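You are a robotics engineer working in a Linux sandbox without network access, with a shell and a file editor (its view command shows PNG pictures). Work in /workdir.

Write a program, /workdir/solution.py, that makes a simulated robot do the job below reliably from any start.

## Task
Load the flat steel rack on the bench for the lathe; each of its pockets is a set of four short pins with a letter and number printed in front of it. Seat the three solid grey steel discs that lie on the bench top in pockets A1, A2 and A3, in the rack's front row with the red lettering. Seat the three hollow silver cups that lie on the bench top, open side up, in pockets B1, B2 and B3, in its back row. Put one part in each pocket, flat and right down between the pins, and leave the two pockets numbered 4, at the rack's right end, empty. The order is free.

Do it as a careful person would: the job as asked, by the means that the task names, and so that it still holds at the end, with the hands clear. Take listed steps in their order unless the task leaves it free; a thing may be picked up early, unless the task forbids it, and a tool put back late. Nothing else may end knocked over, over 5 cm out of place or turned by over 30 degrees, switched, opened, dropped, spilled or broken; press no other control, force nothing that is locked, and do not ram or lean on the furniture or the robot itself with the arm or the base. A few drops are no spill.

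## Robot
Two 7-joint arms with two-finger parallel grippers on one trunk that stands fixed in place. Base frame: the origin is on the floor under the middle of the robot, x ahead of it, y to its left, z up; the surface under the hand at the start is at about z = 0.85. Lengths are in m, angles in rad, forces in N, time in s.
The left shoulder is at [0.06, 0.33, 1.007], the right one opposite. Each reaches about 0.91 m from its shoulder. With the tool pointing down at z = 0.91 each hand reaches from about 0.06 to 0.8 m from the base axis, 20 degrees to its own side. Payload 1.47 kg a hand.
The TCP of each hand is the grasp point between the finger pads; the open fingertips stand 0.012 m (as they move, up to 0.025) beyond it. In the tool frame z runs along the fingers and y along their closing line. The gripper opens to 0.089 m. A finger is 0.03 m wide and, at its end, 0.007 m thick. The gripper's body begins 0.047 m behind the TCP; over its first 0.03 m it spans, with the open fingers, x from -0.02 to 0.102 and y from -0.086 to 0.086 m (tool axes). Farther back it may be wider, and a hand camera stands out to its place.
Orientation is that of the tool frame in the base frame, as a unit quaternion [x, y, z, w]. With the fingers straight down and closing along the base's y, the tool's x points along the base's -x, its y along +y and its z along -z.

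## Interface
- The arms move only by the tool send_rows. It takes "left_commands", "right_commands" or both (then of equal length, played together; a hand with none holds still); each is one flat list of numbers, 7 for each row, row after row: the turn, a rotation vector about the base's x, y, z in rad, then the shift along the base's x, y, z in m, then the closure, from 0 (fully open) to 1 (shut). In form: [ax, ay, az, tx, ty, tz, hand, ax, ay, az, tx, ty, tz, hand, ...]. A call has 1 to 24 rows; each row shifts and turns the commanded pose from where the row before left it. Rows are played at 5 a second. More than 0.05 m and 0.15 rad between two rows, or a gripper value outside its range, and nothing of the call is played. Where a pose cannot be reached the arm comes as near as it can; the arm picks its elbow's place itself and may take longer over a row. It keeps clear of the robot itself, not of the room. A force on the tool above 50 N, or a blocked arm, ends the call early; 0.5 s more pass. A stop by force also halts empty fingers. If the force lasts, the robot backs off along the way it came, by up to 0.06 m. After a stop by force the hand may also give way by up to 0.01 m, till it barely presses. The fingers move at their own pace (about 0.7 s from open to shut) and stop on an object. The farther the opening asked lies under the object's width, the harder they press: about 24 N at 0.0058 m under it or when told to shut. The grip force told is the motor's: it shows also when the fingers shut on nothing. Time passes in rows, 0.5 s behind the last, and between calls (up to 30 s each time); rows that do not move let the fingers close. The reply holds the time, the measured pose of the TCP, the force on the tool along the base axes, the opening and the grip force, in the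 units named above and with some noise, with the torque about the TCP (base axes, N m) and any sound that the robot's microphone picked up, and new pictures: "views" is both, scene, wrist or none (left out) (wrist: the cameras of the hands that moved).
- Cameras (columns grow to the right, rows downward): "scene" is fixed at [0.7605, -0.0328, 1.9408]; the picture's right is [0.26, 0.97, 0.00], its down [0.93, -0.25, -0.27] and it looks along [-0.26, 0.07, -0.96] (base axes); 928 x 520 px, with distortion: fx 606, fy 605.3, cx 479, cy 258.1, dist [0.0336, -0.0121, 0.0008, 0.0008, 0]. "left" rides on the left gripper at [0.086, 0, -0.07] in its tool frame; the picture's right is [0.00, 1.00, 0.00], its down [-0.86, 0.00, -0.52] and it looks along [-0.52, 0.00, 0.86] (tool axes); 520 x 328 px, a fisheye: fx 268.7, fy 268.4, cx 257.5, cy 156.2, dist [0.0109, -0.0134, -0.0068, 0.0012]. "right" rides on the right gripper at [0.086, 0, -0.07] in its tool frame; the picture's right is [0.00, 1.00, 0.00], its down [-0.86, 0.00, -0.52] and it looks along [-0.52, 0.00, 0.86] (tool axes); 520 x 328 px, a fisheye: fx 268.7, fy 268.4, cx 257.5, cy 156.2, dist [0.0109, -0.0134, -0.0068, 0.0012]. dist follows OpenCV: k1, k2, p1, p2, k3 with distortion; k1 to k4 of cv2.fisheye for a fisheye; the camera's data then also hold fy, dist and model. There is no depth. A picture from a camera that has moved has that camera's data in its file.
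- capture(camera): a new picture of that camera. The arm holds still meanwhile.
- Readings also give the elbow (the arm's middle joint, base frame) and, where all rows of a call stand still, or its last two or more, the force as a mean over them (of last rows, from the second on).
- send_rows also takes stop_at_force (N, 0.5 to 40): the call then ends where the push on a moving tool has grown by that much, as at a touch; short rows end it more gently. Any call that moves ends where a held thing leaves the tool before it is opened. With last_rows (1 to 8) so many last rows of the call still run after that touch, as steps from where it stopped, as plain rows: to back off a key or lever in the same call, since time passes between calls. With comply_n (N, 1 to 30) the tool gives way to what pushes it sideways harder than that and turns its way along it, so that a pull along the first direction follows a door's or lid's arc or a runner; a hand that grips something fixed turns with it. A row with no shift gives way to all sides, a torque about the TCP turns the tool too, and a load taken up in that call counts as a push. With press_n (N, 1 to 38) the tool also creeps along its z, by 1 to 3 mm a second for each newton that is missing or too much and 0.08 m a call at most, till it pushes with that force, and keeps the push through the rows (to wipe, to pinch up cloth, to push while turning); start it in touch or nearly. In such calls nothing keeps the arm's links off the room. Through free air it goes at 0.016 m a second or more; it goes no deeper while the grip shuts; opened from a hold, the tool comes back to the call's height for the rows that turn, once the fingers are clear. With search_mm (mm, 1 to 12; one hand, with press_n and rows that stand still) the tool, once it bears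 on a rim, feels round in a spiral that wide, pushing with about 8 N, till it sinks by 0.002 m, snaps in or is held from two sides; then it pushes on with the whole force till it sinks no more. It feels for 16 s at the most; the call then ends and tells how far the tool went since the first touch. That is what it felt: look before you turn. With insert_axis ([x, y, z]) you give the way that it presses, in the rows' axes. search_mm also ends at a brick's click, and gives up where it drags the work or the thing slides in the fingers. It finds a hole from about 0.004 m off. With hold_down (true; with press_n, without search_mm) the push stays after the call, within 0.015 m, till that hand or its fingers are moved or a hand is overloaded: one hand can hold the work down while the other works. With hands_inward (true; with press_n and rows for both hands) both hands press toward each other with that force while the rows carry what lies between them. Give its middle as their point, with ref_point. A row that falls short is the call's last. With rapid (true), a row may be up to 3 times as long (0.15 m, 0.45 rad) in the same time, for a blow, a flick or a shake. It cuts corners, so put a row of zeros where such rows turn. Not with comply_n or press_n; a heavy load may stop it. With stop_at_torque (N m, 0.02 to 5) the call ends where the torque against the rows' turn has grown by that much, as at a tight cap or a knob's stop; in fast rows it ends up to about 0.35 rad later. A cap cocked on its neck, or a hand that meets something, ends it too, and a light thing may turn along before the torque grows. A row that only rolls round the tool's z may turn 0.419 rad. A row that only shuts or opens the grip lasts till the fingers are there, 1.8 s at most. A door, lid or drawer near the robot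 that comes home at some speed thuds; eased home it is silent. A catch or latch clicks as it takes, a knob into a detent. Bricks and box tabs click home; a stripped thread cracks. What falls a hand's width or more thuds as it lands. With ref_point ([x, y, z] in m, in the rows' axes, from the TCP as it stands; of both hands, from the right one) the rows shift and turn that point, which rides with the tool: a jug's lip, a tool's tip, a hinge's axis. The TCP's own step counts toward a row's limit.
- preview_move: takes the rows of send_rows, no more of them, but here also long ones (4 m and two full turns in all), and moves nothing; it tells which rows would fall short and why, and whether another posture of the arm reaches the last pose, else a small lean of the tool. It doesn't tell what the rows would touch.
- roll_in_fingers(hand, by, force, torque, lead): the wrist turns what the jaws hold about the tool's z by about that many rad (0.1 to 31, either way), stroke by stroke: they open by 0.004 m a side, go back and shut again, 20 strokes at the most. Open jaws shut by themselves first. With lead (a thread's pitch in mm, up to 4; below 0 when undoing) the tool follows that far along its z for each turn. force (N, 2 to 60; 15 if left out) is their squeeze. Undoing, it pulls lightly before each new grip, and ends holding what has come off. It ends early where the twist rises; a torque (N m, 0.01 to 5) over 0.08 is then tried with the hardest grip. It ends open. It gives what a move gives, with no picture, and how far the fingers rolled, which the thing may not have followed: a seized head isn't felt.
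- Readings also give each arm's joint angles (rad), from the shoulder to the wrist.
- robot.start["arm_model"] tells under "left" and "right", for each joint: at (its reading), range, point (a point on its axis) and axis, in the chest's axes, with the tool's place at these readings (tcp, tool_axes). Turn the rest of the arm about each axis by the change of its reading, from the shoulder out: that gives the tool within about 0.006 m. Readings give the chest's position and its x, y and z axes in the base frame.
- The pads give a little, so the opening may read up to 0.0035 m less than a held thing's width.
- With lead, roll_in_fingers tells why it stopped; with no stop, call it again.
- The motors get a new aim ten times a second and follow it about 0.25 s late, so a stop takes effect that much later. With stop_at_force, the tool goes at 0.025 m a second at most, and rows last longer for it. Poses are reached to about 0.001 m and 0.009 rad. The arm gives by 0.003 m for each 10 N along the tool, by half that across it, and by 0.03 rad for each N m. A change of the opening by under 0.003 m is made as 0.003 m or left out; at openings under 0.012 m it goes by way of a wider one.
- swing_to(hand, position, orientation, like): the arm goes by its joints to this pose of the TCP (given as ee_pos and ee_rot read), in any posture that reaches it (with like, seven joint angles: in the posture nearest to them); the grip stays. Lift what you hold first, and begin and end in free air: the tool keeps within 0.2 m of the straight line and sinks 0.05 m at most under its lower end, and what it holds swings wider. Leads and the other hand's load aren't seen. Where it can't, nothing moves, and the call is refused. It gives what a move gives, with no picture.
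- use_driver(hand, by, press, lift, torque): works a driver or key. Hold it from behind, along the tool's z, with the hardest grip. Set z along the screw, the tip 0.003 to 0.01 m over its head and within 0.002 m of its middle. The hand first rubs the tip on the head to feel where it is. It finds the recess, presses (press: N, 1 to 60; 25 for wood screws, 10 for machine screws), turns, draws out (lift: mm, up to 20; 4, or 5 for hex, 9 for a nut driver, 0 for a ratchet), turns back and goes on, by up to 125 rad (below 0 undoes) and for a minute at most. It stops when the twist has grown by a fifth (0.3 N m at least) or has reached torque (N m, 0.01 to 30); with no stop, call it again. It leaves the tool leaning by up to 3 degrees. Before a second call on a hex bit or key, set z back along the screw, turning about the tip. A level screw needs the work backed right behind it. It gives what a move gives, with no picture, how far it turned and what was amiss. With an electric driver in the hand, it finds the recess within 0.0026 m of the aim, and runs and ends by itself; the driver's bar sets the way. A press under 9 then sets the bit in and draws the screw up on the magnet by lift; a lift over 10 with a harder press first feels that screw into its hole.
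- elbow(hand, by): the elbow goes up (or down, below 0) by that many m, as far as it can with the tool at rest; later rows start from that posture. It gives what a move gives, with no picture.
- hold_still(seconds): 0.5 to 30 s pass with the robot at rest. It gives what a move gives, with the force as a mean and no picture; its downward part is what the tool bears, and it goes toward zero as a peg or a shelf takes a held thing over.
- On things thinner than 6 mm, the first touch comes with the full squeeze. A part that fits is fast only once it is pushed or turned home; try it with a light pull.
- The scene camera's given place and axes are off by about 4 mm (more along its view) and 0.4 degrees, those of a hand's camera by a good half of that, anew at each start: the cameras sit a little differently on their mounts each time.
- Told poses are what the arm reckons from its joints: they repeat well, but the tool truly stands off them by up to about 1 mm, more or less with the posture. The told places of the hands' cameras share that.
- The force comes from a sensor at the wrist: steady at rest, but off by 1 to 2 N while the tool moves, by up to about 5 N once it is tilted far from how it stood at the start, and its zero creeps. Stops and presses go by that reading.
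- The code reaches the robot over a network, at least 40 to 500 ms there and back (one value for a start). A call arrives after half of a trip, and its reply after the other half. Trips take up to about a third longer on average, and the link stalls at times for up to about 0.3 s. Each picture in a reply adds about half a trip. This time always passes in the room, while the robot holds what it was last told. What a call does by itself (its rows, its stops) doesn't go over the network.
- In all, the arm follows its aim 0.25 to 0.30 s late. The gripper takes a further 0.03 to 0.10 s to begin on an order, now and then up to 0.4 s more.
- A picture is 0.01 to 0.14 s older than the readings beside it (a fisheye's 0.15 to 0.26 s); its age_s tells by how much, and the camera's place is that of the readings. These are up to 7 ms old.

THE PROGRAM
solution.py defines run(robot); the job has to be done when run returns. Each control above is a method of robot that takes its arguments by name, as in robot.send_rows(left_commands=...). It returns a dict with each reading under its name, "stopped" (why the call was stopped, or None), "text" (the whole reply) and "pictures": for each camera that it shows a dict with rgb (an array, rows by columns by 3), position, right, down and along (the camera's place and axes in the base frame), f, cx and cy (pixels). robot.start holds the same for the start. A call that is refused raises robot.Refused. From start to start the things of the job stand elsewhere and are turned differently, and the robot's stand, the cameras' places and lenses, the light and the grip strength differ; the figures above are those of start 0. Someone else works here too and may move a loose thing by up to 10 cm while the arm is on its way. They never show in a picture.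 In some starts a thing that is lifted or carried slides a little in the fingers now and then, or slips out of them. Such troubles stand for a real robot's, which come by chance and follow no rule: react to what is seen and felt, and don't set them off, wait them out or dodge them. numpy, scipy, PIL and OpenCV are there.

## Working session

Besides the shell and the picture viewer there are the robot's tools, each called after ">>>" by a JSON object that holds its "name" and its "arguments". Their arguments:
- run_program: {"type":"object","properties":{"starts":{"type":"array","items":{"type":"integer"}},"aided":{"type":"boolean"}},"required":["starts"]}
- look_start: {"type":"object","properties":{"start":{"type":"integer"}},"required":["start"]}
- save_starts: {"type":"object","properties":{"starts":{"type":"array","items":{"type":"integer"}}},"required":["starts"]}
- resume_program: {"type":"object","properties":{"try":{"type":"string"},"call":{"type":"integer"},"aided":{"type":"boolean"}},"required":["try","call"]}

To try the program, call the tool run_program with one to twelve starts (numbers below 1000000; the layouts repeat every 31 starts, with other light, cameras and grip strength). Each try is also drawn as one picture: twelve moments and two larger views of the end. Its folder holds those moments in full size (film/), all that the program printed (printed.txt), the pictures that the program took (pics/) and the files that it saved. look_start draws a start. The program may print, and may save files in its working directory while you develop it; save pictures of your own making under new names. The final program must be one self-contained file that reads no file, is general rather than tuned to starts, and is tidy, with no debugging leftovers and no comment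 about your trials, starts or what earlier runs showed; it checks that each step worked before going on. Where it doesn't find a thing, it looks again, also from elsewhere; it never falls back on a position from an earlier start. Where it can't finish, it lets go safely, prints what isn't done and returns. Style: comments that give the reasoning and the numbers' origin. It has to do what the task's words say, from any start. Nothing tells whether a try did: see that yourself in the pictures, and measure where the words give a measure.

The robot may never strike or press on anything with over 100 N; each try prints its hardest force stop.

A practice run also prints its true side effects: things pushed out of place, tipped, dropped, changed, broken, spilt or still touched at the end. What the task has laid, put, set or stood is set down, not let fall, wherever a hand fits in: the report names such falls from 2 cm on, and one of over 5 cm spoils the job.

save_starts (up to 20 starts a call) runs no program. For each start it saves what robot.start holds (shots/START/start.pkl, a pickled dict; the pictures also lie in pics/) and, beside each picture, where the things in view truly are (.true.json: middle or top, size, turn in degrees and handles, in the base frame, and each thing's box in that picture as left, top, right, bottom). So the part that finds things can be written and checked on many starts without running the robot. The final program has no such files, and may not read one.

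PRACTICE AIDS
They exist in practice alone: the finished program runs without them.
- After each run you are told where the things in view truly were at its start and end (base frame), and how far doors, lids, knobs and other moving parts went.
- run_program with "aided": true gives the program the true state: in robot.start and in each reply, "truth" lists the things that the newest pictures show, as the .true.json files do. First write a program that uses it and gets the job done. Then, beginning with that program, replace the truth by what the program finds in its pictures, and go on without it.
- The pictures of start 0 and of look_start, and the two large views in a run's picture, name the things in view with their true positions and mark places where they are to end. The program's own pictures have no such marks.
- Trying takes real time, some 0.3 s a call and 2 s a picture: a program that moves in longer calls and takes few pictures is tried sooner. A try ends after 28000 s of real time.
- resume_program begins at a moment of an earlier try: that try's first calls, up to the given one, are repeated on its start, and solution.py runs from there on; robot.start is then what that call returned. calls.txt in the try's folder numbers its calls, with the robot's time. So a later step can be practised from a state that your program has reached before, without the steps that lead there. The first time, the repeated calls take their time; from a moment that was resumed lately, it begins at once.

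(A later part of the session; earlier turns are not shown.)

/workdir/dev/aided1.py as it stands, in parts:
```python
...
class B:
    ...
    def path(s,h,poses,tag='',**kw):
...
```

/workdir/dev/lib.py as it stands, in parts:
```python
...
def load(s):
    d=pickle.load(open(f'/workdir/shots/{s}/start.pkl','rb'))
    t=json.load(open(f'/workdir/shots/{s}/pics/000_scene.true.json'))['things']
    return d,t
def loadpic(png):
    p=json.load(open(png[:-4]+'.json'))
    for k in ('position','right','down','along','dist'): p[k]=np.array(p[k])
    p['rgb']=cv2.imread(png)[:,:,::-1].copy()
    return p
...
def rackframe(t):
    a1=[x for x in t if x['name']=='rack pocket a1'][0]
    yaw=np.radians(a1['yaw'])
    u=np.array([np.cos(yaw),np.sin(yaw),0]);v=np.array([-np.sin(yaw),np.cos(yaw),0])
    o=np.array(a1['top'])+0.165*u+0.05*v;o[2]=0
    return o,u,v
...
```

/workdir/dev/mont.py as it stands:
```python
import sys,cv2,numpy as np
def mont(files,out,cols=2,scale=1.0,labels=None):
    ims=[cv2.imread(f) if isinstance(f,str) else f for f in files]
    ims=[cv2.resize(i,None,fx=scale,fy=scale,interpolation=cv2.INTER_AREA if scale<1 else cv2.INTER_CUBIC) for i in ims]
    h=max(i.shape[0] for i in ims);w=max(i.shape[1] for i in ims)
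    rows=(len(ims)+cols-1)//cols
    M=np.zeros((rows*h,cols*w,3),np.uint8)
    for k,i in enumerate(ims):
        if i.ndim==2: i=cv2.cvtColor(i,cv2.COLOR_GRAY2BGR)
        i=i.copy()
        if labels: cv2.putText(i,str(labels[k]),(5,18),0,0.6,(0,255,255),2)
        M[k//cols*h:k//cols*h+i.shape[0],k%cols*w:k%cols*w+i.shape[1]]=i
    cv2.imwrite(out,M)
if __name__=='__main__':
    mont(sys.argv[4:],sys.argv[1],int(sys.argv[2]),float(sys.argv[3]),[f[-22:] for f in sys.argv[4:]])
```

View /workdir/dev/m.png

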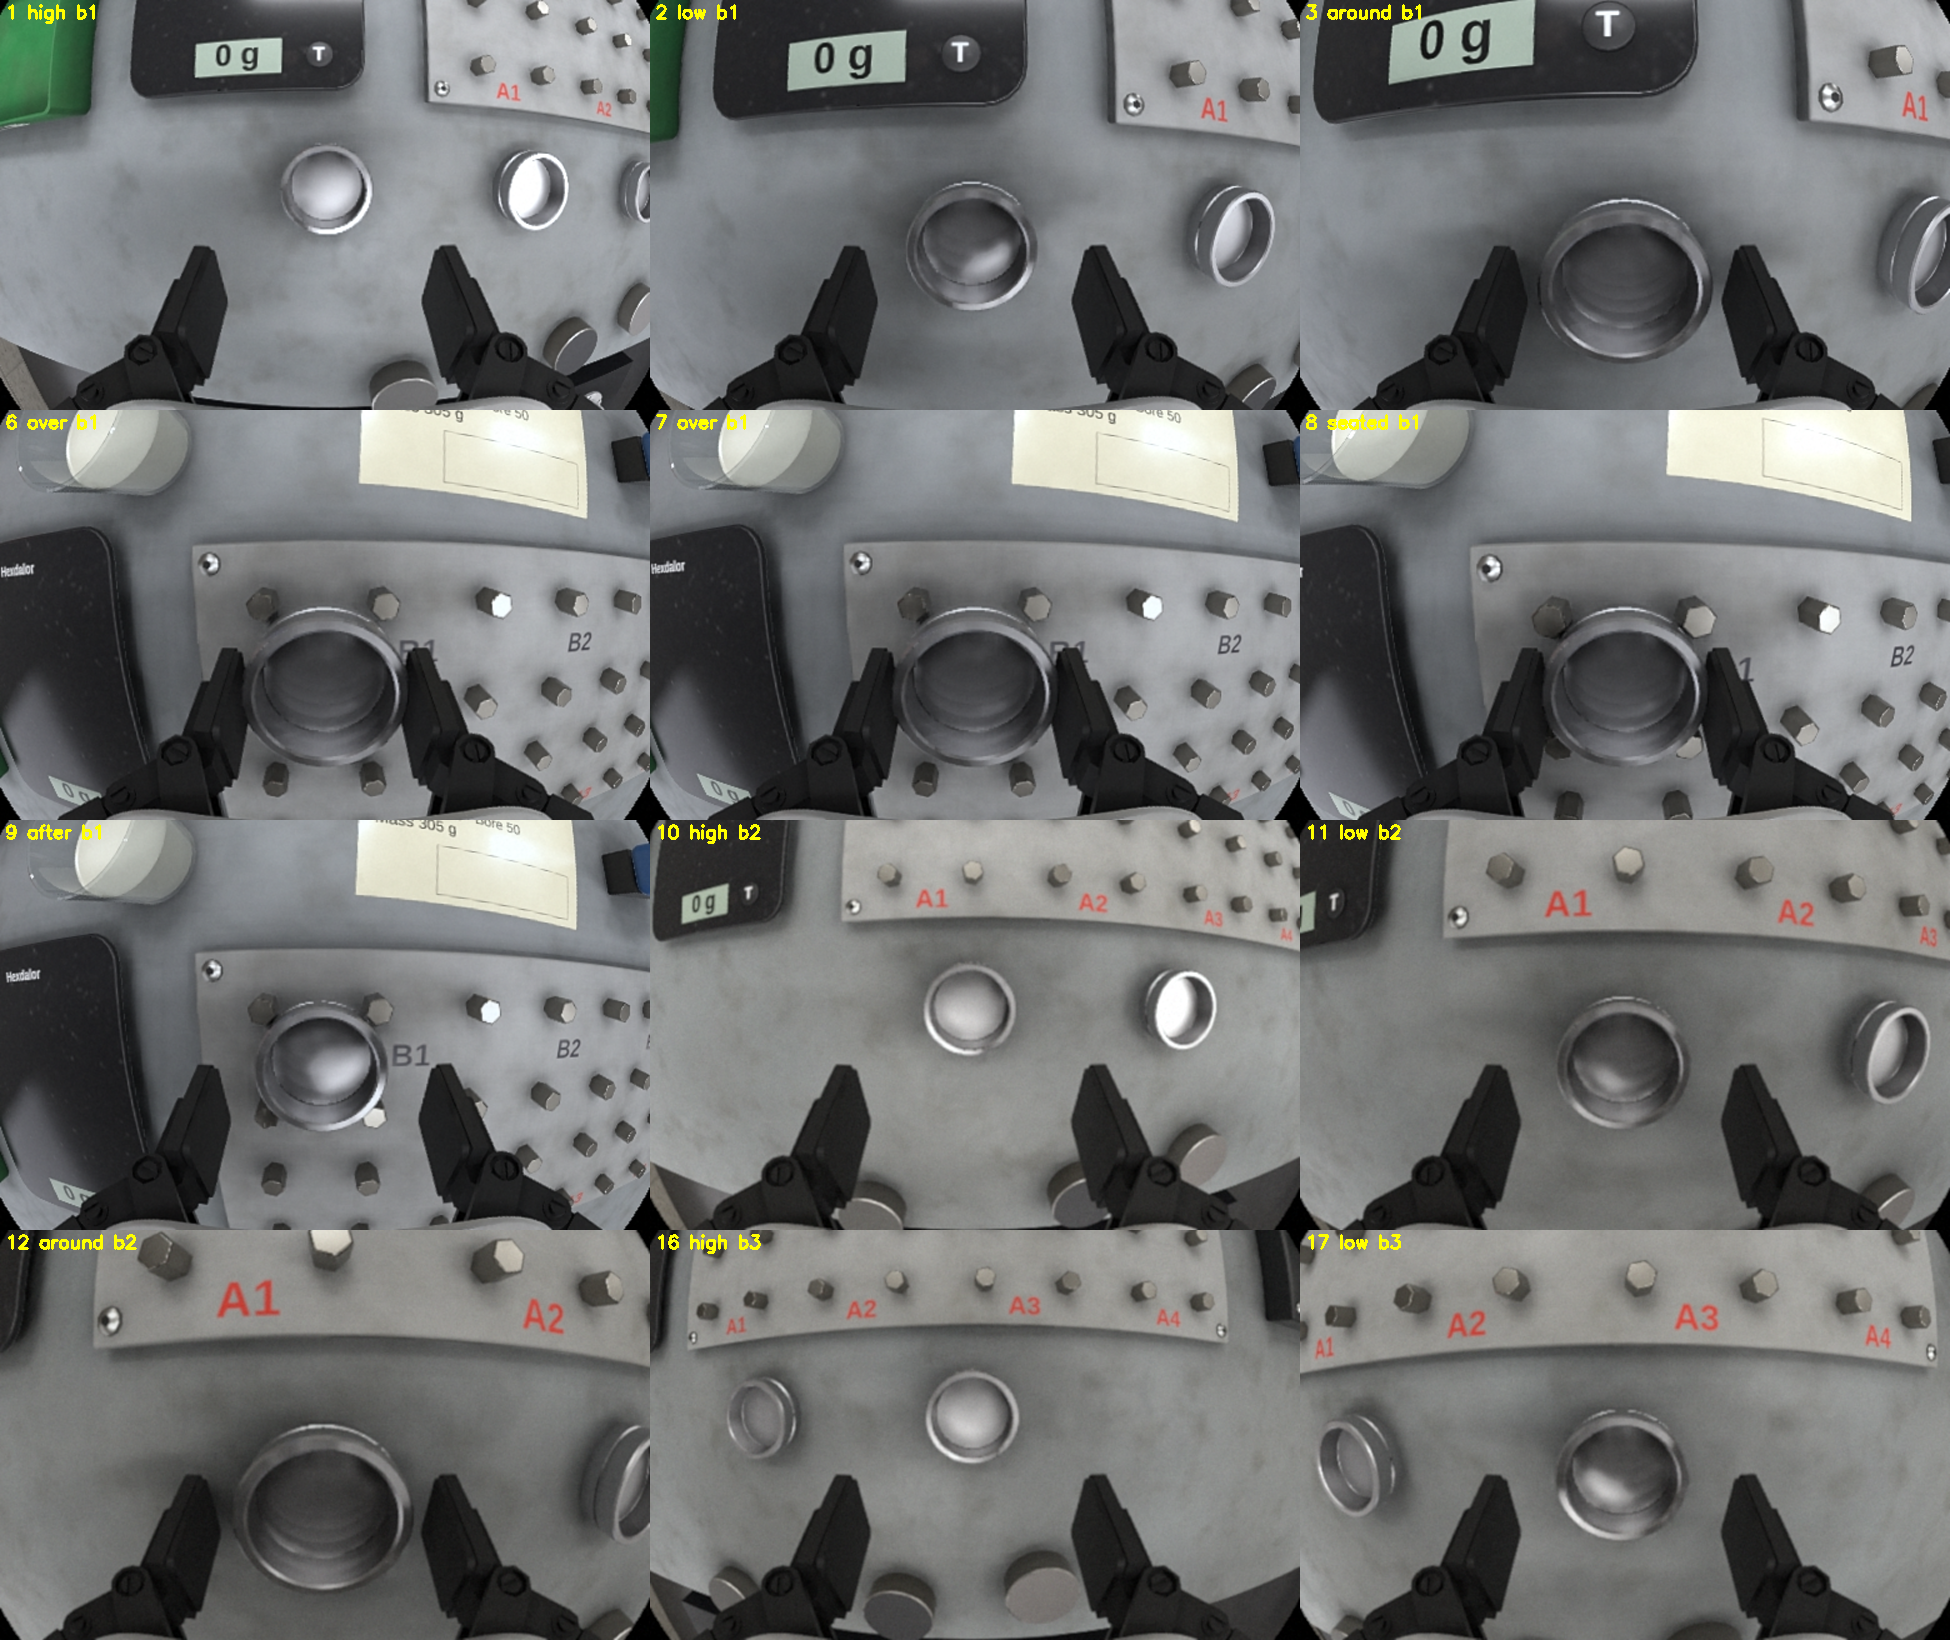

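```bash
mkdir -p /workdir/dev && cd /workdir && cat > dev/p1.py <<'EOF'
import cv2
import numpy as np
from scipy.spatial.transform import Rotation

UP = np.array([0.0, 0.0, 1.0])
BENCH_Z = 0.850
PLATE_Z = BENCH_Z + 0.012
PLATE_HALF = np.array([0.228, 0.104])
POCKETS = {row + str(i + 1): np.array([-0.165 + 0.11 * i, v, 0.0])
           for row, v in (("A", -0.05), ("B", 0.05)) for i in range(4)}
PIN_OFFSET, PIN_RADIUS, PIN_HEIGHT = 0.038, 0.006, 0.017
RADIUS = 0.030
HEIGHT = {"disc": 0.028, "cup": 0.027}
CHAMFER, BORE_RADIUS, FLOOR_HEIGHT = 0.001, 0.0252, 0.007

def level(angle):
    angle = np.asarray(angle, float)
    return np.stack([np.cos(angle), np.sin(angle), np.zeros_like(angle)], -1)

PIN_ANGLES = np.tile(np.radians([45, 135, 225, 315]), len(POCKETS))
PINS = np.repeat(list(POCKETS.values()), 4, axis=0) + PIN_OFFSET * level(PIN_ANGLES)

def turn(vector):
    return Rotation.from_rotvec(vector).as_matrix()

def axes_of(pose):
    return turn([pose[3], pose[4], 0.0]) @ turn(pose[5] * UP)

def to_world(pose, points):
    return np.asarray(points) @ axes_of(pose).T + pose[:3]

def to_local(pose, points):
    return (np.asarray(points) - pose[:3]) @ axes_of(pose)

def sample(image, pixels):
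    return cv2.remap(image, pixels.astype(np.float32), None, cv2.INTER_LINEAR,
                     borderMode=cv2.BORDER_REPLICATE)

class View:
    def __init__(self, picture, mount=(np.zeros(3), np.eye(3))):
        self.lens = picture
        told = Rotation.from_matrix([picture[k] for k in ("right", "down", "along")]).as_matrix()
        self.origin = np.asarray(picture["position"], float) + mount[0] @ told
        self.axes = mount[1] @ told
        self.rgb = np.asarray(picture["rgb"], np.float32)
        smooth = cv2.GaussianBlur(self.rgb, (0, 0), 0.7)
        self.gx, self.gy = cv2.Sobel(smooth, -1, 1, 0) / 8, cv2.Sobel(smooth, -1, 0, 1) / 8
        self.grain = float(np.median(np.sqrt((self.gx ** 2 + self.gy ** 2).sum(-1)))) + 0.05

    def project(self, points):
        k = self.lens["dist"]
        x, y, z = np.moveaxis((points - self.origin) @ self.axes.T, -1, 0)
        if self.lens["model"] == "fisheye":
            r = np.hypot(x, y) + 1e-12
            angle = np.minimum(np.arctan2(r, z), 1.35)
            s = angle * angle
            gain = angle * (1 + s * (k[0] + s * (k[1] + s * (k[2] + s * k[3])))) / r
            u, v = gain * x, gain * y
        else:
            x, y = np.clip(np.array([x, y]) / np.maximum(z, 1e-3), -1.5, 1.5)
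            s = x * x + y * y
            gain = 1 + s * (k[0] + s * (k[1] + s * k[4]))
            u = gain * x + 2 * k[2] * x * y + k[3] * (s + 2 * x * x)
            v = gain * y + 2 * k[3] * x * y + k[2] * (s + 2 * y * y)
        return np.stack([self.lens["f"] * u + self.lens["cx"], self.lens["fy"] * v + self.lens["cy"]], -1)

    def shows(self, pixels, margin=2):
        size = np.array(self.rgb.shape[1::-1]) - 1
        return ((pixels > margin) & (pixels < size - margin)).all(-1)

    def trace(self, pose, outline):
        points = to_world(pose, outline[0])
        pixels = self.project(points)
        step = self.project(points + 1e-4 * outline[1] @ axes_of(pose).T) - pixels
        step /= np.linalg.norm(step, axis=-1, keepdims=True) + 1e-12
        return pixels, np.stack([-step[:, 1], step[:, 0]], -1)

    def slopes(self, pixels, normals):
        gx, gy = sample(self.gx, pixels), sample(self.gy, pixels)
        nx, ny = normals[..., :1].astype(np.float32), normals[..., 1:].astype(np.float32)
        return ((gx * nx + gy * ny) ** 2).sum(-1), ((gy * nx - gx * ny) ** 2).sum(-1)

    def match(self, pixels, normals):
        across, along = self.slopes(pixels, normals)
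        return (across - along) / (across + along + (FLOOR[0] * self.grain) ** 2) * self.shows(pixels)
FLOOR=[2.0]

def rack_outline(eye):
    angles = PIN_ANGLES[:, None] + np.arange(6) * np.pi / 3
    normals, tangents = level(angles), level(angles + np.pi / 2)
    middles = PINS[:, None] + PIN_RADIUS * normals
    facing = ((eye - middles) * normals).sum(-1) > 0
    rims = middles + np.where(facing, 0, PIN_HEIGHT)[..., None] * UP
    oblique = np.linalg.norm((eye - PINS)[:, :2], axis=1) > 0.25 * eye[2]
    corners = (middles + PIN_RADIUS * np.tan(np.pi / 6) * tangents)[
        (facing != np.roll(facing, -1, axis=1)) & oblique[:, None]]
    points = [(rims + s * PIN_RADIUS * tangents).reshape(-1, 3) for s in (-0.25, 0.25)]
    points += [corners + s * PIN_HEIGHT * UP for s in (0.3, 0.7)]
    ways = [tangents.reshape(-1, 3)] * 2 + [np.tile(UP, (len(corners), 1))] * 2
    return np.concatenate(points), np.concatenate(ways)

ROUND = level(np.arange(60) * np.pi / 30)

def circles(*arcs):
    return (np.concatenate([radius * ROUND[seen] + z * UP for radius, z, seen in arcs]),
            np.concatenate([np.cross(UP, ROUND[seen]) for _, _, seen in arcs]))

ALL = slice(None)
def disc_outline(eye):
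    top, near = HEIGHT["disc"] / 2, ROUND @ eye / RADIUS
    return circles((RADIUS, top - CHAMFER, ALL), (RADIUS - CHAMFER, top, near > 1), (RADIUS, CHAMFER - top, near > 1.15))

CUP=dict(ro=0.0297,zo=0.026,ri=0.0252,zi=0.026,rf=0.0247,zf=0.007,ch=0,groove=0)
def cup_outline(eye):
    half, near = HEIGHT["cup"] / 2, ROUND @ eye / RADIUS
    C=CUP
    floor = C['rf'] * ROUND + (C['zf'] - half) * UP
    at_mouth = floor + (eye - floor) * (half - floor[0, 2]) / (eye[2] - floor[0, 2])
    arcs=[(C['ro'], C['zo']-half, ALL), (C['ri'], C['zi']-half, ALL), (RADIUS, CHAMFER - half, near > 1.15),
                   (C['rf'], floor[0, 2], np.linalg.norm(at_mouth[:, :2], axis=1) < BORE_RADIUS - 0.002)]
    if C['ch']: arcs.append((RADIUS - CHAMFER, half, near > 1))
    if C['groove']: arcs.append((RADIUS, C['groove']-half, near > 1.15))
    return circles(*arcs)
OUTLINE={'disc':disc_outline,'cup':cup_outline}

def scores(views, shape, pose, shifts=np.zeros((1, 3))):
    total = 0.0
    for view in views:
        outline = shape(to_local(pose, view.origin))
        pixels = view.project(to_world(pose, outline[0]) + shifts[:, None])
        total += view.match(pixels, view.trace(pose, outline)[1]).mean(1)
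    return total / len(views)

def fit(views, shape, start, spread, reaches, prior=None):
    pose, spread = np.array(start, float), np.array(spread, float)
    prior = pose.copy() if prior is None else prior
    for reach in reaches:
        steps = np.arange(-reach - 1, reach + 1.01, 0.5)
        gaps, weights, slopes, seen = [], [], [], 0
        for view in views:
            outline = shape(to_local(pose, view.origin))
            pixels, normals = view.trace(pose, outline)
            across, along = view.slopes(pixels[:, None] + steps[:, None] * normals[:, None], normals[:, None])
            edge = np.sqrt(across)
            inner = edge[:, 1:-1]
            crest = (inner >= edge[:, :-2]) & (inner > edge[:, 2:]) & (across > 2 * along)[:, 1:-1]
            merit = crest * np.sqrt(inner) * np.exp(-0.5 * (steps[1:-1] / reach) ** 2)
            best = merit.argmax(1) + 1
            before, peak, after = (edge[np.arange(len(best)), best + i] for i in (-1, 0, 1))
            found = (merit.max(1) > 0) & view.shows(pixels, reach + 1)
            gaps.append(found * (steps[best] + 0.25 * (after - before) / np.maximum(2 * peak - before - after, 1e-6)))
            weights.append(found * peak ** 2 / (peak ** 2 + (3 * view.grain) ** 2))
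            slopes.append(np.column_stack([
                ((view.project(to_world(pose + nudge, outline[0])) - pixels) * normals).sum(1) / 1e-5
                for nudge in 1e-5 * np.eye(6)]))
            seen += view.shows(pixels).sum()
        gap, weight, slope = map(np.concatenate, (gaps, weights, slopes))
        step = np.zeros(6)
        for _ in range(5):
            trust = 0.25 * weight / (1 + ((gap - slope @ step) / (0.3 * reach)) ** 2) ** 2
            step = np.linalg.solve(slope.T @ (trust[:, None] * slope) + np.diag(spread ** -2),
                                   slope.T @ (trust * gap) + (prior - pose) / spread ** 2)
        pose += step
    return pose, float(weight[np.abs(gap - slope @ step) < 1].sum() / max(seen, 1))

def grid(*ranges):
    lines = [np.arange(-round(half / step), round(half / step) + 1) * step for half, step in ranges]
    return np.stack(np.meshgrid(*lines, indexing="ij"), -1).reshape(-1, len(lines))
EOF
cat > dev/t_held2.py <<'EOF'
import sys,time,pickle; sys.path.insert(0,'dev')
from p1 import *
from lib import rackframe
from mont import mont
np.set_printoptions(precision=1,suppress=True,linewidth=220)
D=[]
for r in ['004_start5','004_start6','004_start21']:
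    L=pickle.load(open(f'runs/{r}/log.pkl','rb'))
    o,u,v_=rackframe(L[0]['truth']);yaw=np.arctan2(u[1],u[0])
    for i,e in enumerate(L):
        if e['tag'] not in('over','seated'):continue
        h=e['cam']
        if e['last'][h+'_grip_width']<0.05:continue
        kind='cup' if 'cup' in e['name'] else 'disc'
        v=View(e['pic'])
        x0=np.array([o[0],o[1],PLATE_Z,0,0,yaw])
        xr,q=fit([v],rack_outline,x0,[.005,.005,.004,.006,.006,.01],[8,6,4,3,2,1.5])
        tcp=np.array(e['last'][h+'_ee_pos'])
        tt=min([t for t in e['truth'] if t['name']==e['name']],key=lambda t:np.linalg.norm(t['centre']-tcp))
        tru=(np.array(tt['centre'])-o-PLATE_Z*UP)@np.array([u,v_,UP]).T
        if tt['foot_top_z'][1]-tt['foot_top_z'][0]<0.032:tru[2]=(np.mean(tt['foot_top_z'])+tt['centre'][2])/2-PLATE_Z
        D.append((r,i,h,kind,v,xr,tru,tcp,v_,tt['tilt'],(xr-x0)*1000))
def measure(v,kind,g):
    ray=g[:3]-v.origin;ray/=np.linalg.norm(ray);a=np.cross(ray,v.axes[0]);a/=np.linalg.norm(a)
    sh=grid((0.009,0.00075),(0.0045,0.00075),(0.012,0.002))@np.array([a,np.cross(a,ray),ray])
    s=scores([v],OUTLINE[kind],g,sh)-0.04*(np.linalg.norm(sh,axis=1)/0.01)
    st=g+np.r_[sh[s.argmax()],0,0,0]
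    x,q=fit([v],OUTLINE[kind],st,[.003,.003,.003,.03,.03,1],[2,1.5,1.5])
    return x,scores([v],OUTLINE[kind],x)[0],st
def ev(kind,verbose=False):
    E=[];S=[];E0=[]
    for r,i,h,k,v,xr,tru,tcp,v_,tilt,off in D:
        if k!=kind:continue
        g=np.r_[tcp+0.004*v_-0.0152*UP+(xr[2]-PLATE_Z)*UP,0,0,0]
        x,s,st=measure(v,kind,g)
        e=(to_local(xr,x[:3])-tru)*1000;E.append(e);S.append(s);E0.append((to_local(xr,st[:3])-tru)*1000)
        if verbose:print(r,i,h,k,off,f'{s:.2f}',e,E0[-1],np.degrees(x[3:5]),tilt)
    print(kind,CUP if kind=='cup' else '',FLOOR,'mean',np.mean(E,0),'sd',np.std(E,0),'max',np.abs(E).max(0),'| scan',np.mean(E0,0),np.std(E0,0),f'score {np.mean(S):.2f} {np.min(S):.2f}')
if __name__=='__main__':
    ev('cup',True);ev('disc')
    for f in(4,8):
        FLOOR[0]=f;ev('cup');ev('disc')
    FLOOR[0]=4
    CUP['ch']=1;ev('cup');CUP['ch']=0
    CUP['groove']=0.012;ev('cup')
EOF
time python dev/t_held2.py
```

```text
004_start5 6 left cup [-1.4 -0.7 -3.2  2.3 -1.1  1.3] 0.76 [ 0.5 -0.5 -1. ] [0.6 0.1 0.1] [0.1 0.2] 1
004_start5 7 left cup [-1.3 -0.8 -2.7  2.3 -1.2  1.1] 0.74 [ 0.1 -1.5 -2.1] [ 0.1 -1.  -1.3] [0. 0.] 1
004_start5 8 left cup [-1.4 -0.8 -2.6  2.  -0.9  1.5] 0.74 [ 0.4 -1.4 -1.6] [ 0.4 -0.9 -0.8] [-0.3  0.2] 0
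004_start5 21 right cup [ 0.9 -0.7  2.2 -0.5 -0.5 -0.4] 0.64 [ 0.1 -1.6 -2.1] [ 0.  -1.5 -2.2] [-0.2  0.4] 0
004_start5 22 right cup [ 0.2 -0.9  1.8  0.4  0.  -0.5] 0.65 [-0.2 -1.6 -2. ] [ 0.2 -1.3 -2.1] [0. 0.] 0
004_start5 23 right cup [-0.1 -0.8  2.   0.9 -0.1 -0.3] 0.57 [-0.9 -0.3  0.5] [-0.7 -0.6 -0.1] [0.1 0.2] 0
004_start6 6 right cup [-0.7 -0.9  2.7 -0.8 -2.  -1.5] 0.72 [ 1.8 -0.7 -3.5] [ 2.1 -0.4 -2.9] [-0.1 -0. ] 1
004_start6 7 right cup [-1.4 -1.5  1.2  2.  -0.7 -1.4] 0.71 [ 0.4 -0.5 -1.9] [ 0.7 -0.6 -1.9] [0.1 0.1] 1
004_start6 8 right cup [-1.3 -1.8  1.6  0.6 -1.3 -3.1] 0.67 [ 0.7  0.5 -1.2] [ 0.8  0.5 -1.3] [ 0.5 -0. ] 1
004_start21 6 right cup [ 0.1  1.   1.9  1.6  0.9 -4. ] 0.70 [-1.  -0.8 -2. ] [-0.8 -0.5 -1.6] [-0.3  0.1] 0
004_start21 7 right cup [ 0.4  2.1  2.1  3.4  0.4 -2.2] 0.74 [-0.1 -1.1 -2.3] [ 0.3 -1.1 -1.8] [-0.2  0.3] 0
004_start21 8 right cup [ 0.5  2.1  1.8  1.8  0.8 -2.3] 0.70 [ 0.3 -1.3 -1.5] [ 0.  -1.  -1.7] [-0.   0.1] 0
004_start21 15 right cup [ 1.6  3.   3.4  4.3  0.1 -1.8] 0.72 [ 1.3 -1.8 -2.7] [ 1.4 -1.8 -2.4] [0.2 0.2] 1
004_start21 16 right cup [ 0.3  2.3  1.9  1.   1.8 -3.1] 0.70 [-0.2 -0.6 -1.8] [-0.1 -0.6 -2.1] [-0.   0.3] 0
004_start21 17 right cup [ 0.7  2.   1.8  3.5  0.9 -3.7] 0.71 [ 0.3 -1.1 -1.7] [ 0.3 -0.4 -0.9] [-0.2  0.3] 0
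004_start21 24 right cup [ 2.2  2.7  3.8  3.1  0.2 -2.9] 0.69 [ 0.8 -1.6 -3.6] [ 0.7 -1.  -2.3] [0.1 0.1] 0
004_start21 25 right cup [ 1.2  2.3  2.5  3.5  1.8 -3.1] 0.67 [ 0.1 -1.4 -2.2] [-0.1 -1.1 -2.2] [0.1 0.1] 0
004_start21 26 right cup [ 1.   1.9  2.6  3.   2.  -3.6] 0.62 [ 0.1 -1.  -2.1] [ 0.4 -0.5 -2.2] [-0.1 -0. ] 0
cup {'ro': 0.0297, 'zo': 0.026, 'ri': 0.0252, 'zi': 0.026, 'rf': 0.0247, 'zf': 0.007, 'ch': 0, 'groove': 0} [2.0] mean [ 0.2 -1.  -1.9] sd [0.6 0.6 0.9] max [1.8 1.8 3.6] | scan [ 0.4 -0.8 -1.6] [0.7 0.5 0.8] score 0.69 0.57
disc  [2.0] mean [-0.1 -0.1 -1.4] sd [0.5 0.4 0.7] max [1.5 0.7 3.5] | scan [-0.  -0.1 -1.7] [0.5 0.6 1.2] score 0.70 0.62
cup {'ro': 0.0297, 'zo': 0.026, 'ri': 0.0252, 'zi': 0.026, 'rf': 0.0247, 'zf': 0.007, 'ch': 0, 'groove': 0} [4] mean [ 0.2 -1.  -1.9] sd [0.6 0.6 0.9] max [1.8 1.8 3.8] | scan [ 0.3 -0.8 -1.7] [0.7 0.6 1. ] score 0.56 0.43
disc  [4] mean [-0.2 -0.1 -1.3] sd [0.5 0.3 0.5] max [1.5 0.7 1.9] | scan [-0.1 -0.  -1.5] [0.5 0.5 0.9] score 0.58 0.49
cup {'ro': 0.0297, 'zo': 0.026, 'ri': 0.0252, 'zi': 0.026, 'rf': 0.0247, 'zf': 0.007, 'ch': 0, 'groove': 0} [8] mean [ 0.3 -1.  -2. ] sd [0.6 0.6 0.7] max [1.8 1.8 3.8] | scan [ 0.3 -0.8 -1.9] [0.7 0.6 0.8] score 0.36 0.31
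disc  [8] mean [-0.1 -0.1 -1.3] sd [0.5 0.3 0.5] max [1.5 0.7 1.9] | scan [-0.  -0.1 -1.4] [0.6 0.5 0.8] score 0.41 0.31
cup {'ro': 0.0297, 'zo': 0.026, 'ri': 0.0252, 'zi': 0.026, 'rf': 0.0247, 'zf': 0.007, 'ch': 1, 'groove': 0} [4] mean [ 0.3 -0.7 -1.7] sd [0.6 0.7 0.8] max [1.8 1.6 3.6] | scan [ 0.4 -0.6 -1.6] [0.6 0.6 0.9] score 0.55 0.46
cup {'ro': 0.0297, 'zo': 0.026, 'ri': 0.0252, 'zi': 0.026, 'rf': 0.0247, 'zf': 0.007, 'ch': 0, 'groove': 0.012} [4] mean [ 0.2 -1.  -1.9] sd [0.7 0.5 1. ] max [1.8 2.  3.7] | scan [ 0.3 -1.1 -1.9] [0.7 0.5 0.9] score 0.57 0.43
real	2m44.824s
user	0m48.657s
sys	1m22.772s
```

```bash
cd /workdir && cat > dev/t_held3.py <<'EOF'
import sys; sys.path.insert(0,'dev')
from t_held2 import *
ims=[]
for r,i,h,k,v,xr,tru,tcp,v_,tilt,off in D:
    if (r,i) not in [('004_start5',7),('004_start5',22),('004_start21',16),('004_start6',7)] and not (k=='disc' and len(ims)==2 ) and not (k=='disc' and len(ims)==5 and r=='004_start21'):continue
    c=to_world(xr,tru);S=5
    im=cv2.resize(v.lens['rgb'][:,:,::-1],None,fx=S,fy=S,interpolation=cv2.INTER_CUBIC)
    im=np.clip(im*1.6,0,255).astype(np.uint8)
    H=HEIGHT[k]
    cs=[(0.030,H-0.001,(0,0,255)),(0.029,H,(0,255,255))]
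    if k=='cup':cs+=[(0.026,H,(0,255,0)),(0.025,H-0.001,(255,255,0)),(0.025,0.007,(255,0,255))]
    cs+=[(0.030,0.001,(255,0,0))]
    for rr,z,col in cs:
        for p in v.project(c+rr*ROUND[::2]+(z-H/2)*UP): cv2.circle(im,(int(p[0]*S+2.5),int(p[1]*S+2.5)),1,col,-1)
    p=(v.project(c+0.008*UP)*S).astype(int)
    ims.append(im[p[1]-370:p[1]+350,p[0]-340:p[0]+340])
mont(ims,'dev/m.png',3)
EOF
time python dev/t_held3.py
```

```text
real	0m12.307s
user	0m4.917s
sys	0m6.052s
```

View /workdir/dev/m.png

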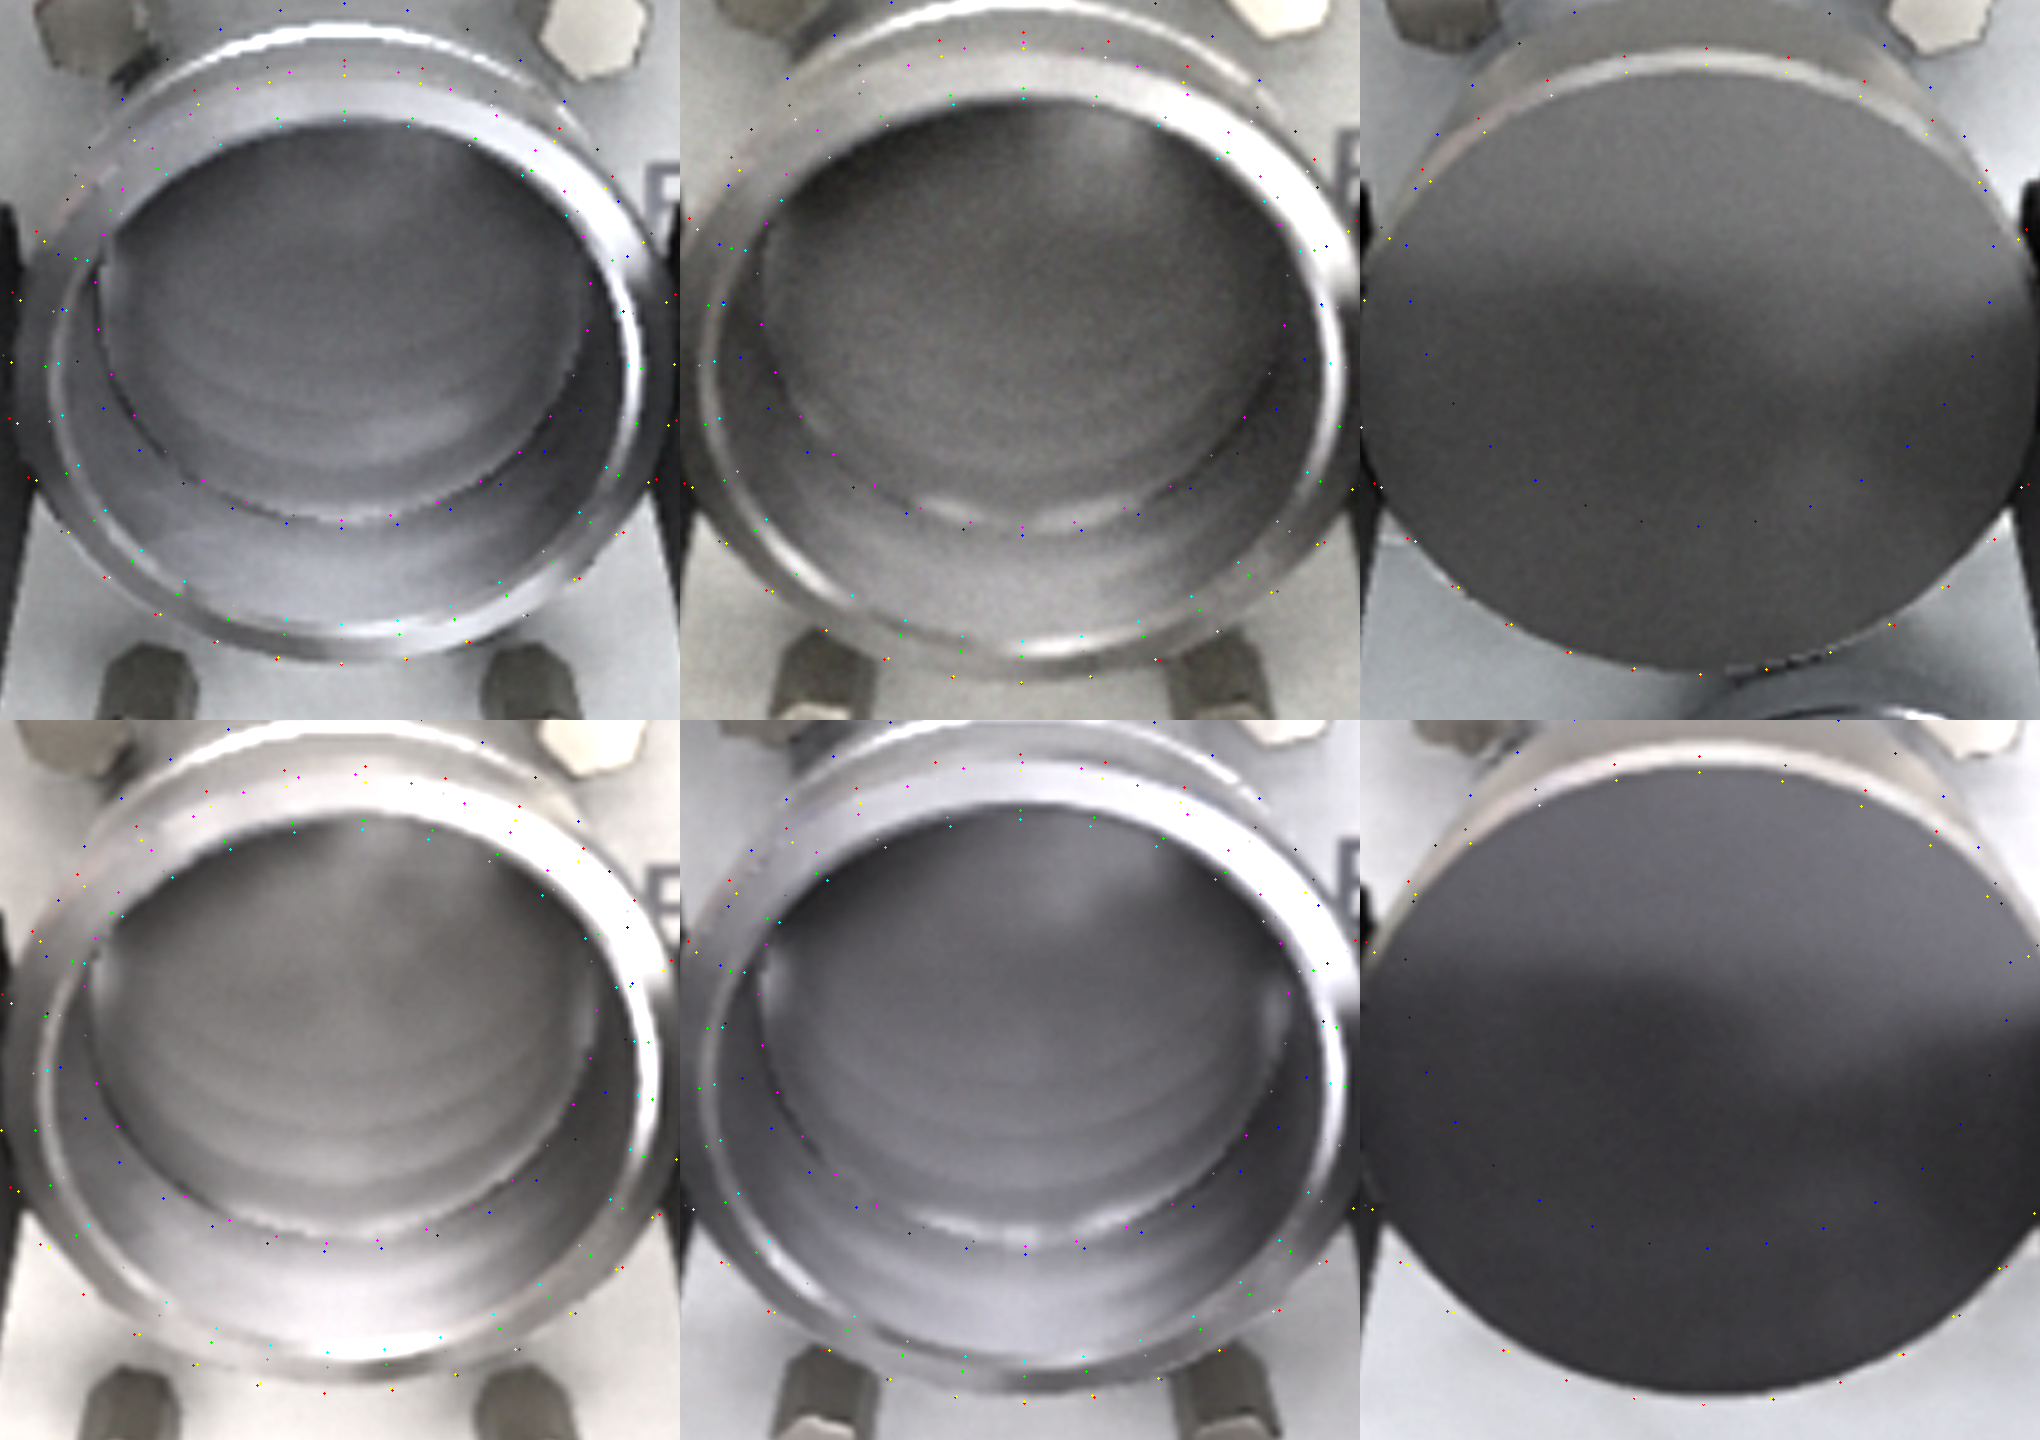

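```bash
cd /workdir && export OMP_NUM_THREADS=1 OPENBLAS_NUM_THREADS=1 && cat > dev/t_held4.py <<'EOF'
import sys; sys.path.insert(0,'dev')
from t_held2 import *
import p1
FLOOR[0]=4
def mk(arcs):
    def f(eye):
        half, near = HEIGHT["cup"] / 2, ROUND @ eye / RADIUS
        out=[]
        for r,z,w in arcs:
            r/=1000;z=z/1000-half
            if w=='floor':
                floor=r*ROUND+z*UP;m=floor+(eye-floor)*(half-z)/(eye[2]-z);s=np.linalg.norm(m[:,:2],axis=1)<0.023
            else: s={'all':ALL,'near':near>0.85,'far':near<=0.85,'side':near>1.15}[w]
            out.append((r,z,s))
        return circles(*out)
    return f
def measure2(v,shape,g):
    ray=g[:3]-v.origin;ray/=np.linalg.norm(ray);a=np.cross(ray,v.axes[0]);a/=np.linalg.norm(a)
    sh=grid((0.004,0.001),(0.004,0.001),(0.0075,0.0025))@np.array([a,np.cross(a,ray),ray])
    s=scores([v],shape,g,sh)-0.04*(np.linalg.norm(sh,axis=1)/0.01)
    st=g+np.r_[sh[s.argmax()],0,0,0]
    x,q=fit([v],shape,st,[.003,.003,.003,.03,.03,1],[2,1.5,1.5])
    return x,scores([v],shape,x)[0]
def ev2(arcs):
    shape=mk(arcs);E=[];S=[]
    for r,i,h,k,v,xr,tru,tcp,v_,tilt,off in D:
        if k!='cup':continue
        g=np.r_[tcp+0.004*v_-0.0152*UP+(xr[2]-PLATE_Z)*UP,0,0,0]
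        x,s=measure2(v,shape,g);E.append((to_local(xr,x[:3])-tru)*1000);S.append(s)
    print(arcs,'\n   mean',np.mean(E,0),'sd',np.std(E,0),'max',np.abs(E).max(0),f'score {np.mean(S):.3f} {np.min(S):.2f}')
base=[(29.7,26,'all'),(25.2,26,'all'),(30,1,'side'),(24.7,7,'floor')]
ev2(base)
ev2([(30,26,'all'),(25,26,'all'),(30,1,'side'),(25,7,'floor')])
ev2([(29.2,27,'all'),(25.8,27,'near'),(25,26,'far'),(30,1,'side'),(25,7,'floor')])
ev2([(29.2,27,'far'),(25.8,27,'near'),(25,26,'far'),(30,1,'side'),(25,7,'floor')])
ev2([(29.2,27,'far'),(26,27,'all'),(25,26,'far'),(30,1,'side'),(25,7,'floor')])
ev2([(29,27,'far'),(25.5,27,'near'),(25,26,'far'),(30,1,'side'),(25,7,'floor'),(30,11,'side')])
ev2([(29,27,'all'),(25,27,'near'),(25,26,'far'),(30,1,'side'),(25,7,'floor'),(30,11,'side')])
ev2([(29.5,26.5,'far'),(25,27,'near'),(25,26,'far'),(30,1,'side'),(25,7,'floor'),(30,10.5,'side')])
ev2([(29.5,26.5,'far'),(25,26,'all'),(30,1,'side'),(25,7,'floor'),(30,10.5,'side')])
ev2([(29.5,26.5,'far'),(25,26,'all'),(30,1,'side'),(25,6,'floor')])
ev2([(29.5,26.5,'far'),(25,26,'all'),(30,1,'side'),(25,8,'floor')])
EOF
time python dev/t_held4.py
```

```text
[(29.7, 26, 'all'), (25.2, 26, 'all'), (30, 1, 'side'), (24.7, 7, 'floor')] 
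   mean [ 0.2 -0.7 -1.3] sd [0.7 0.8 1.1] max [1.8 2.2 3.6] score 0.536 0.43
[(30, 26, 'all'), (25, 26, 'all'), (30, 1, 'side'), (25, 7, 'floor')] 
   mean [ 0.3 -0.7 -1.7] sd [0.6 0.8 1. ] max [1.7 2.6 4.2] score 0.522 0.42
[(29.2, 27, 'all'), (25.8, 27, 'near'), (25, 26, 'far'), (30, 1, 'side'), (25, 7, 'floor')] 
   mean [ 0.3 -0.4 -1.3] sd [0.6 0.5 0.6] max [1.7 1.3 3. ] score 0.573 0.49
[(29.2, 27, 'far'), (25.8, 27, 'near'), (25, 26, 'far'), (30, 1, 'side'), (25, 7, 'floor')] 
   mean [ 0.3 -0.4 -1.3] sd [0.6 0.5 0.6] max [1.7 1.4 3.1] score 0.567 0.48
[(29.2, 27, 'far'), (26, 27, 'all'), (25, 26, 'far'), (30, 1, 'side'), (25, 7, 'floor')] 
   mean [ 0.2 -0.4 -1.2] sd [0.6 0.5 0.6] max [1.7 1.4 2.9] score 0.578 0.50
[(29, 27, 'far'), (25.5, 27, 'near'), (25, 26, 'far'), (30, 1, 'side'), (25, 7, 'floor'), (30, 11, 'side')] 
   mean [ 0.3 -0.3 -1.1] sd [0.6 1.  0.8] max [1.7 2.1 2.7] score 0.553 0.47
[(29, 27, 'all'), (25, 27, 'near'), (25, 26, 'far'), (30, 1, 'side'), (25, 7, 'floor'), (30, 11, 'side')] 
   mean [ 0.2  0.2 -0.5] sd [0.6 0.5 0.7] max [1.7 1.3 1.8] score 0.549 0.47
[(29.5, 26.5, 'far'), (25, 27, 'near'), (25, 26, 'far'), (30, 1, 'side'), (25, 7, 'floor'), (30, 10.5, 'side')] 
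   mean [ 0.3 -0.2 -1.1] sd [0.6 0.9 0.8] max [1.8 2.2 2.9] score 0.534 0.44
[(29.5, 26.5, 'far'), (25, 26, 'all'), (30, 1, 'side'), (25, 7, 'floor'), (30, 10.5, 'side')] 
   mean [ 0.3 -0.2 -1.1] sd [0.6 0.9 0.7] max [1.8 2.2 2.4] score 0.545 0.46
[(29.5, 26.5, 'far'), (25, 26, 'all'), (30, 1, 'side'), (25, 6, 'floor')] 
   mean [ 0.3 -0.4 -1.2] sd [0.6 0.5 0.8] max [1.8 1.4 3.2] score 0.547 0.46
[(29.5, 26.5, 'far'), (25, 26, 'all'), (30, 1, 'side'), (25, 8, 'floor')] 
   mean [ 0.3 -0.3 -1.2] sd [0.6 0.6 0.7] max [1.8 1.3 3. ] score 0.538 0.47
real	0m17.300s
user	0m14.172s
sys	0m2.213s
```

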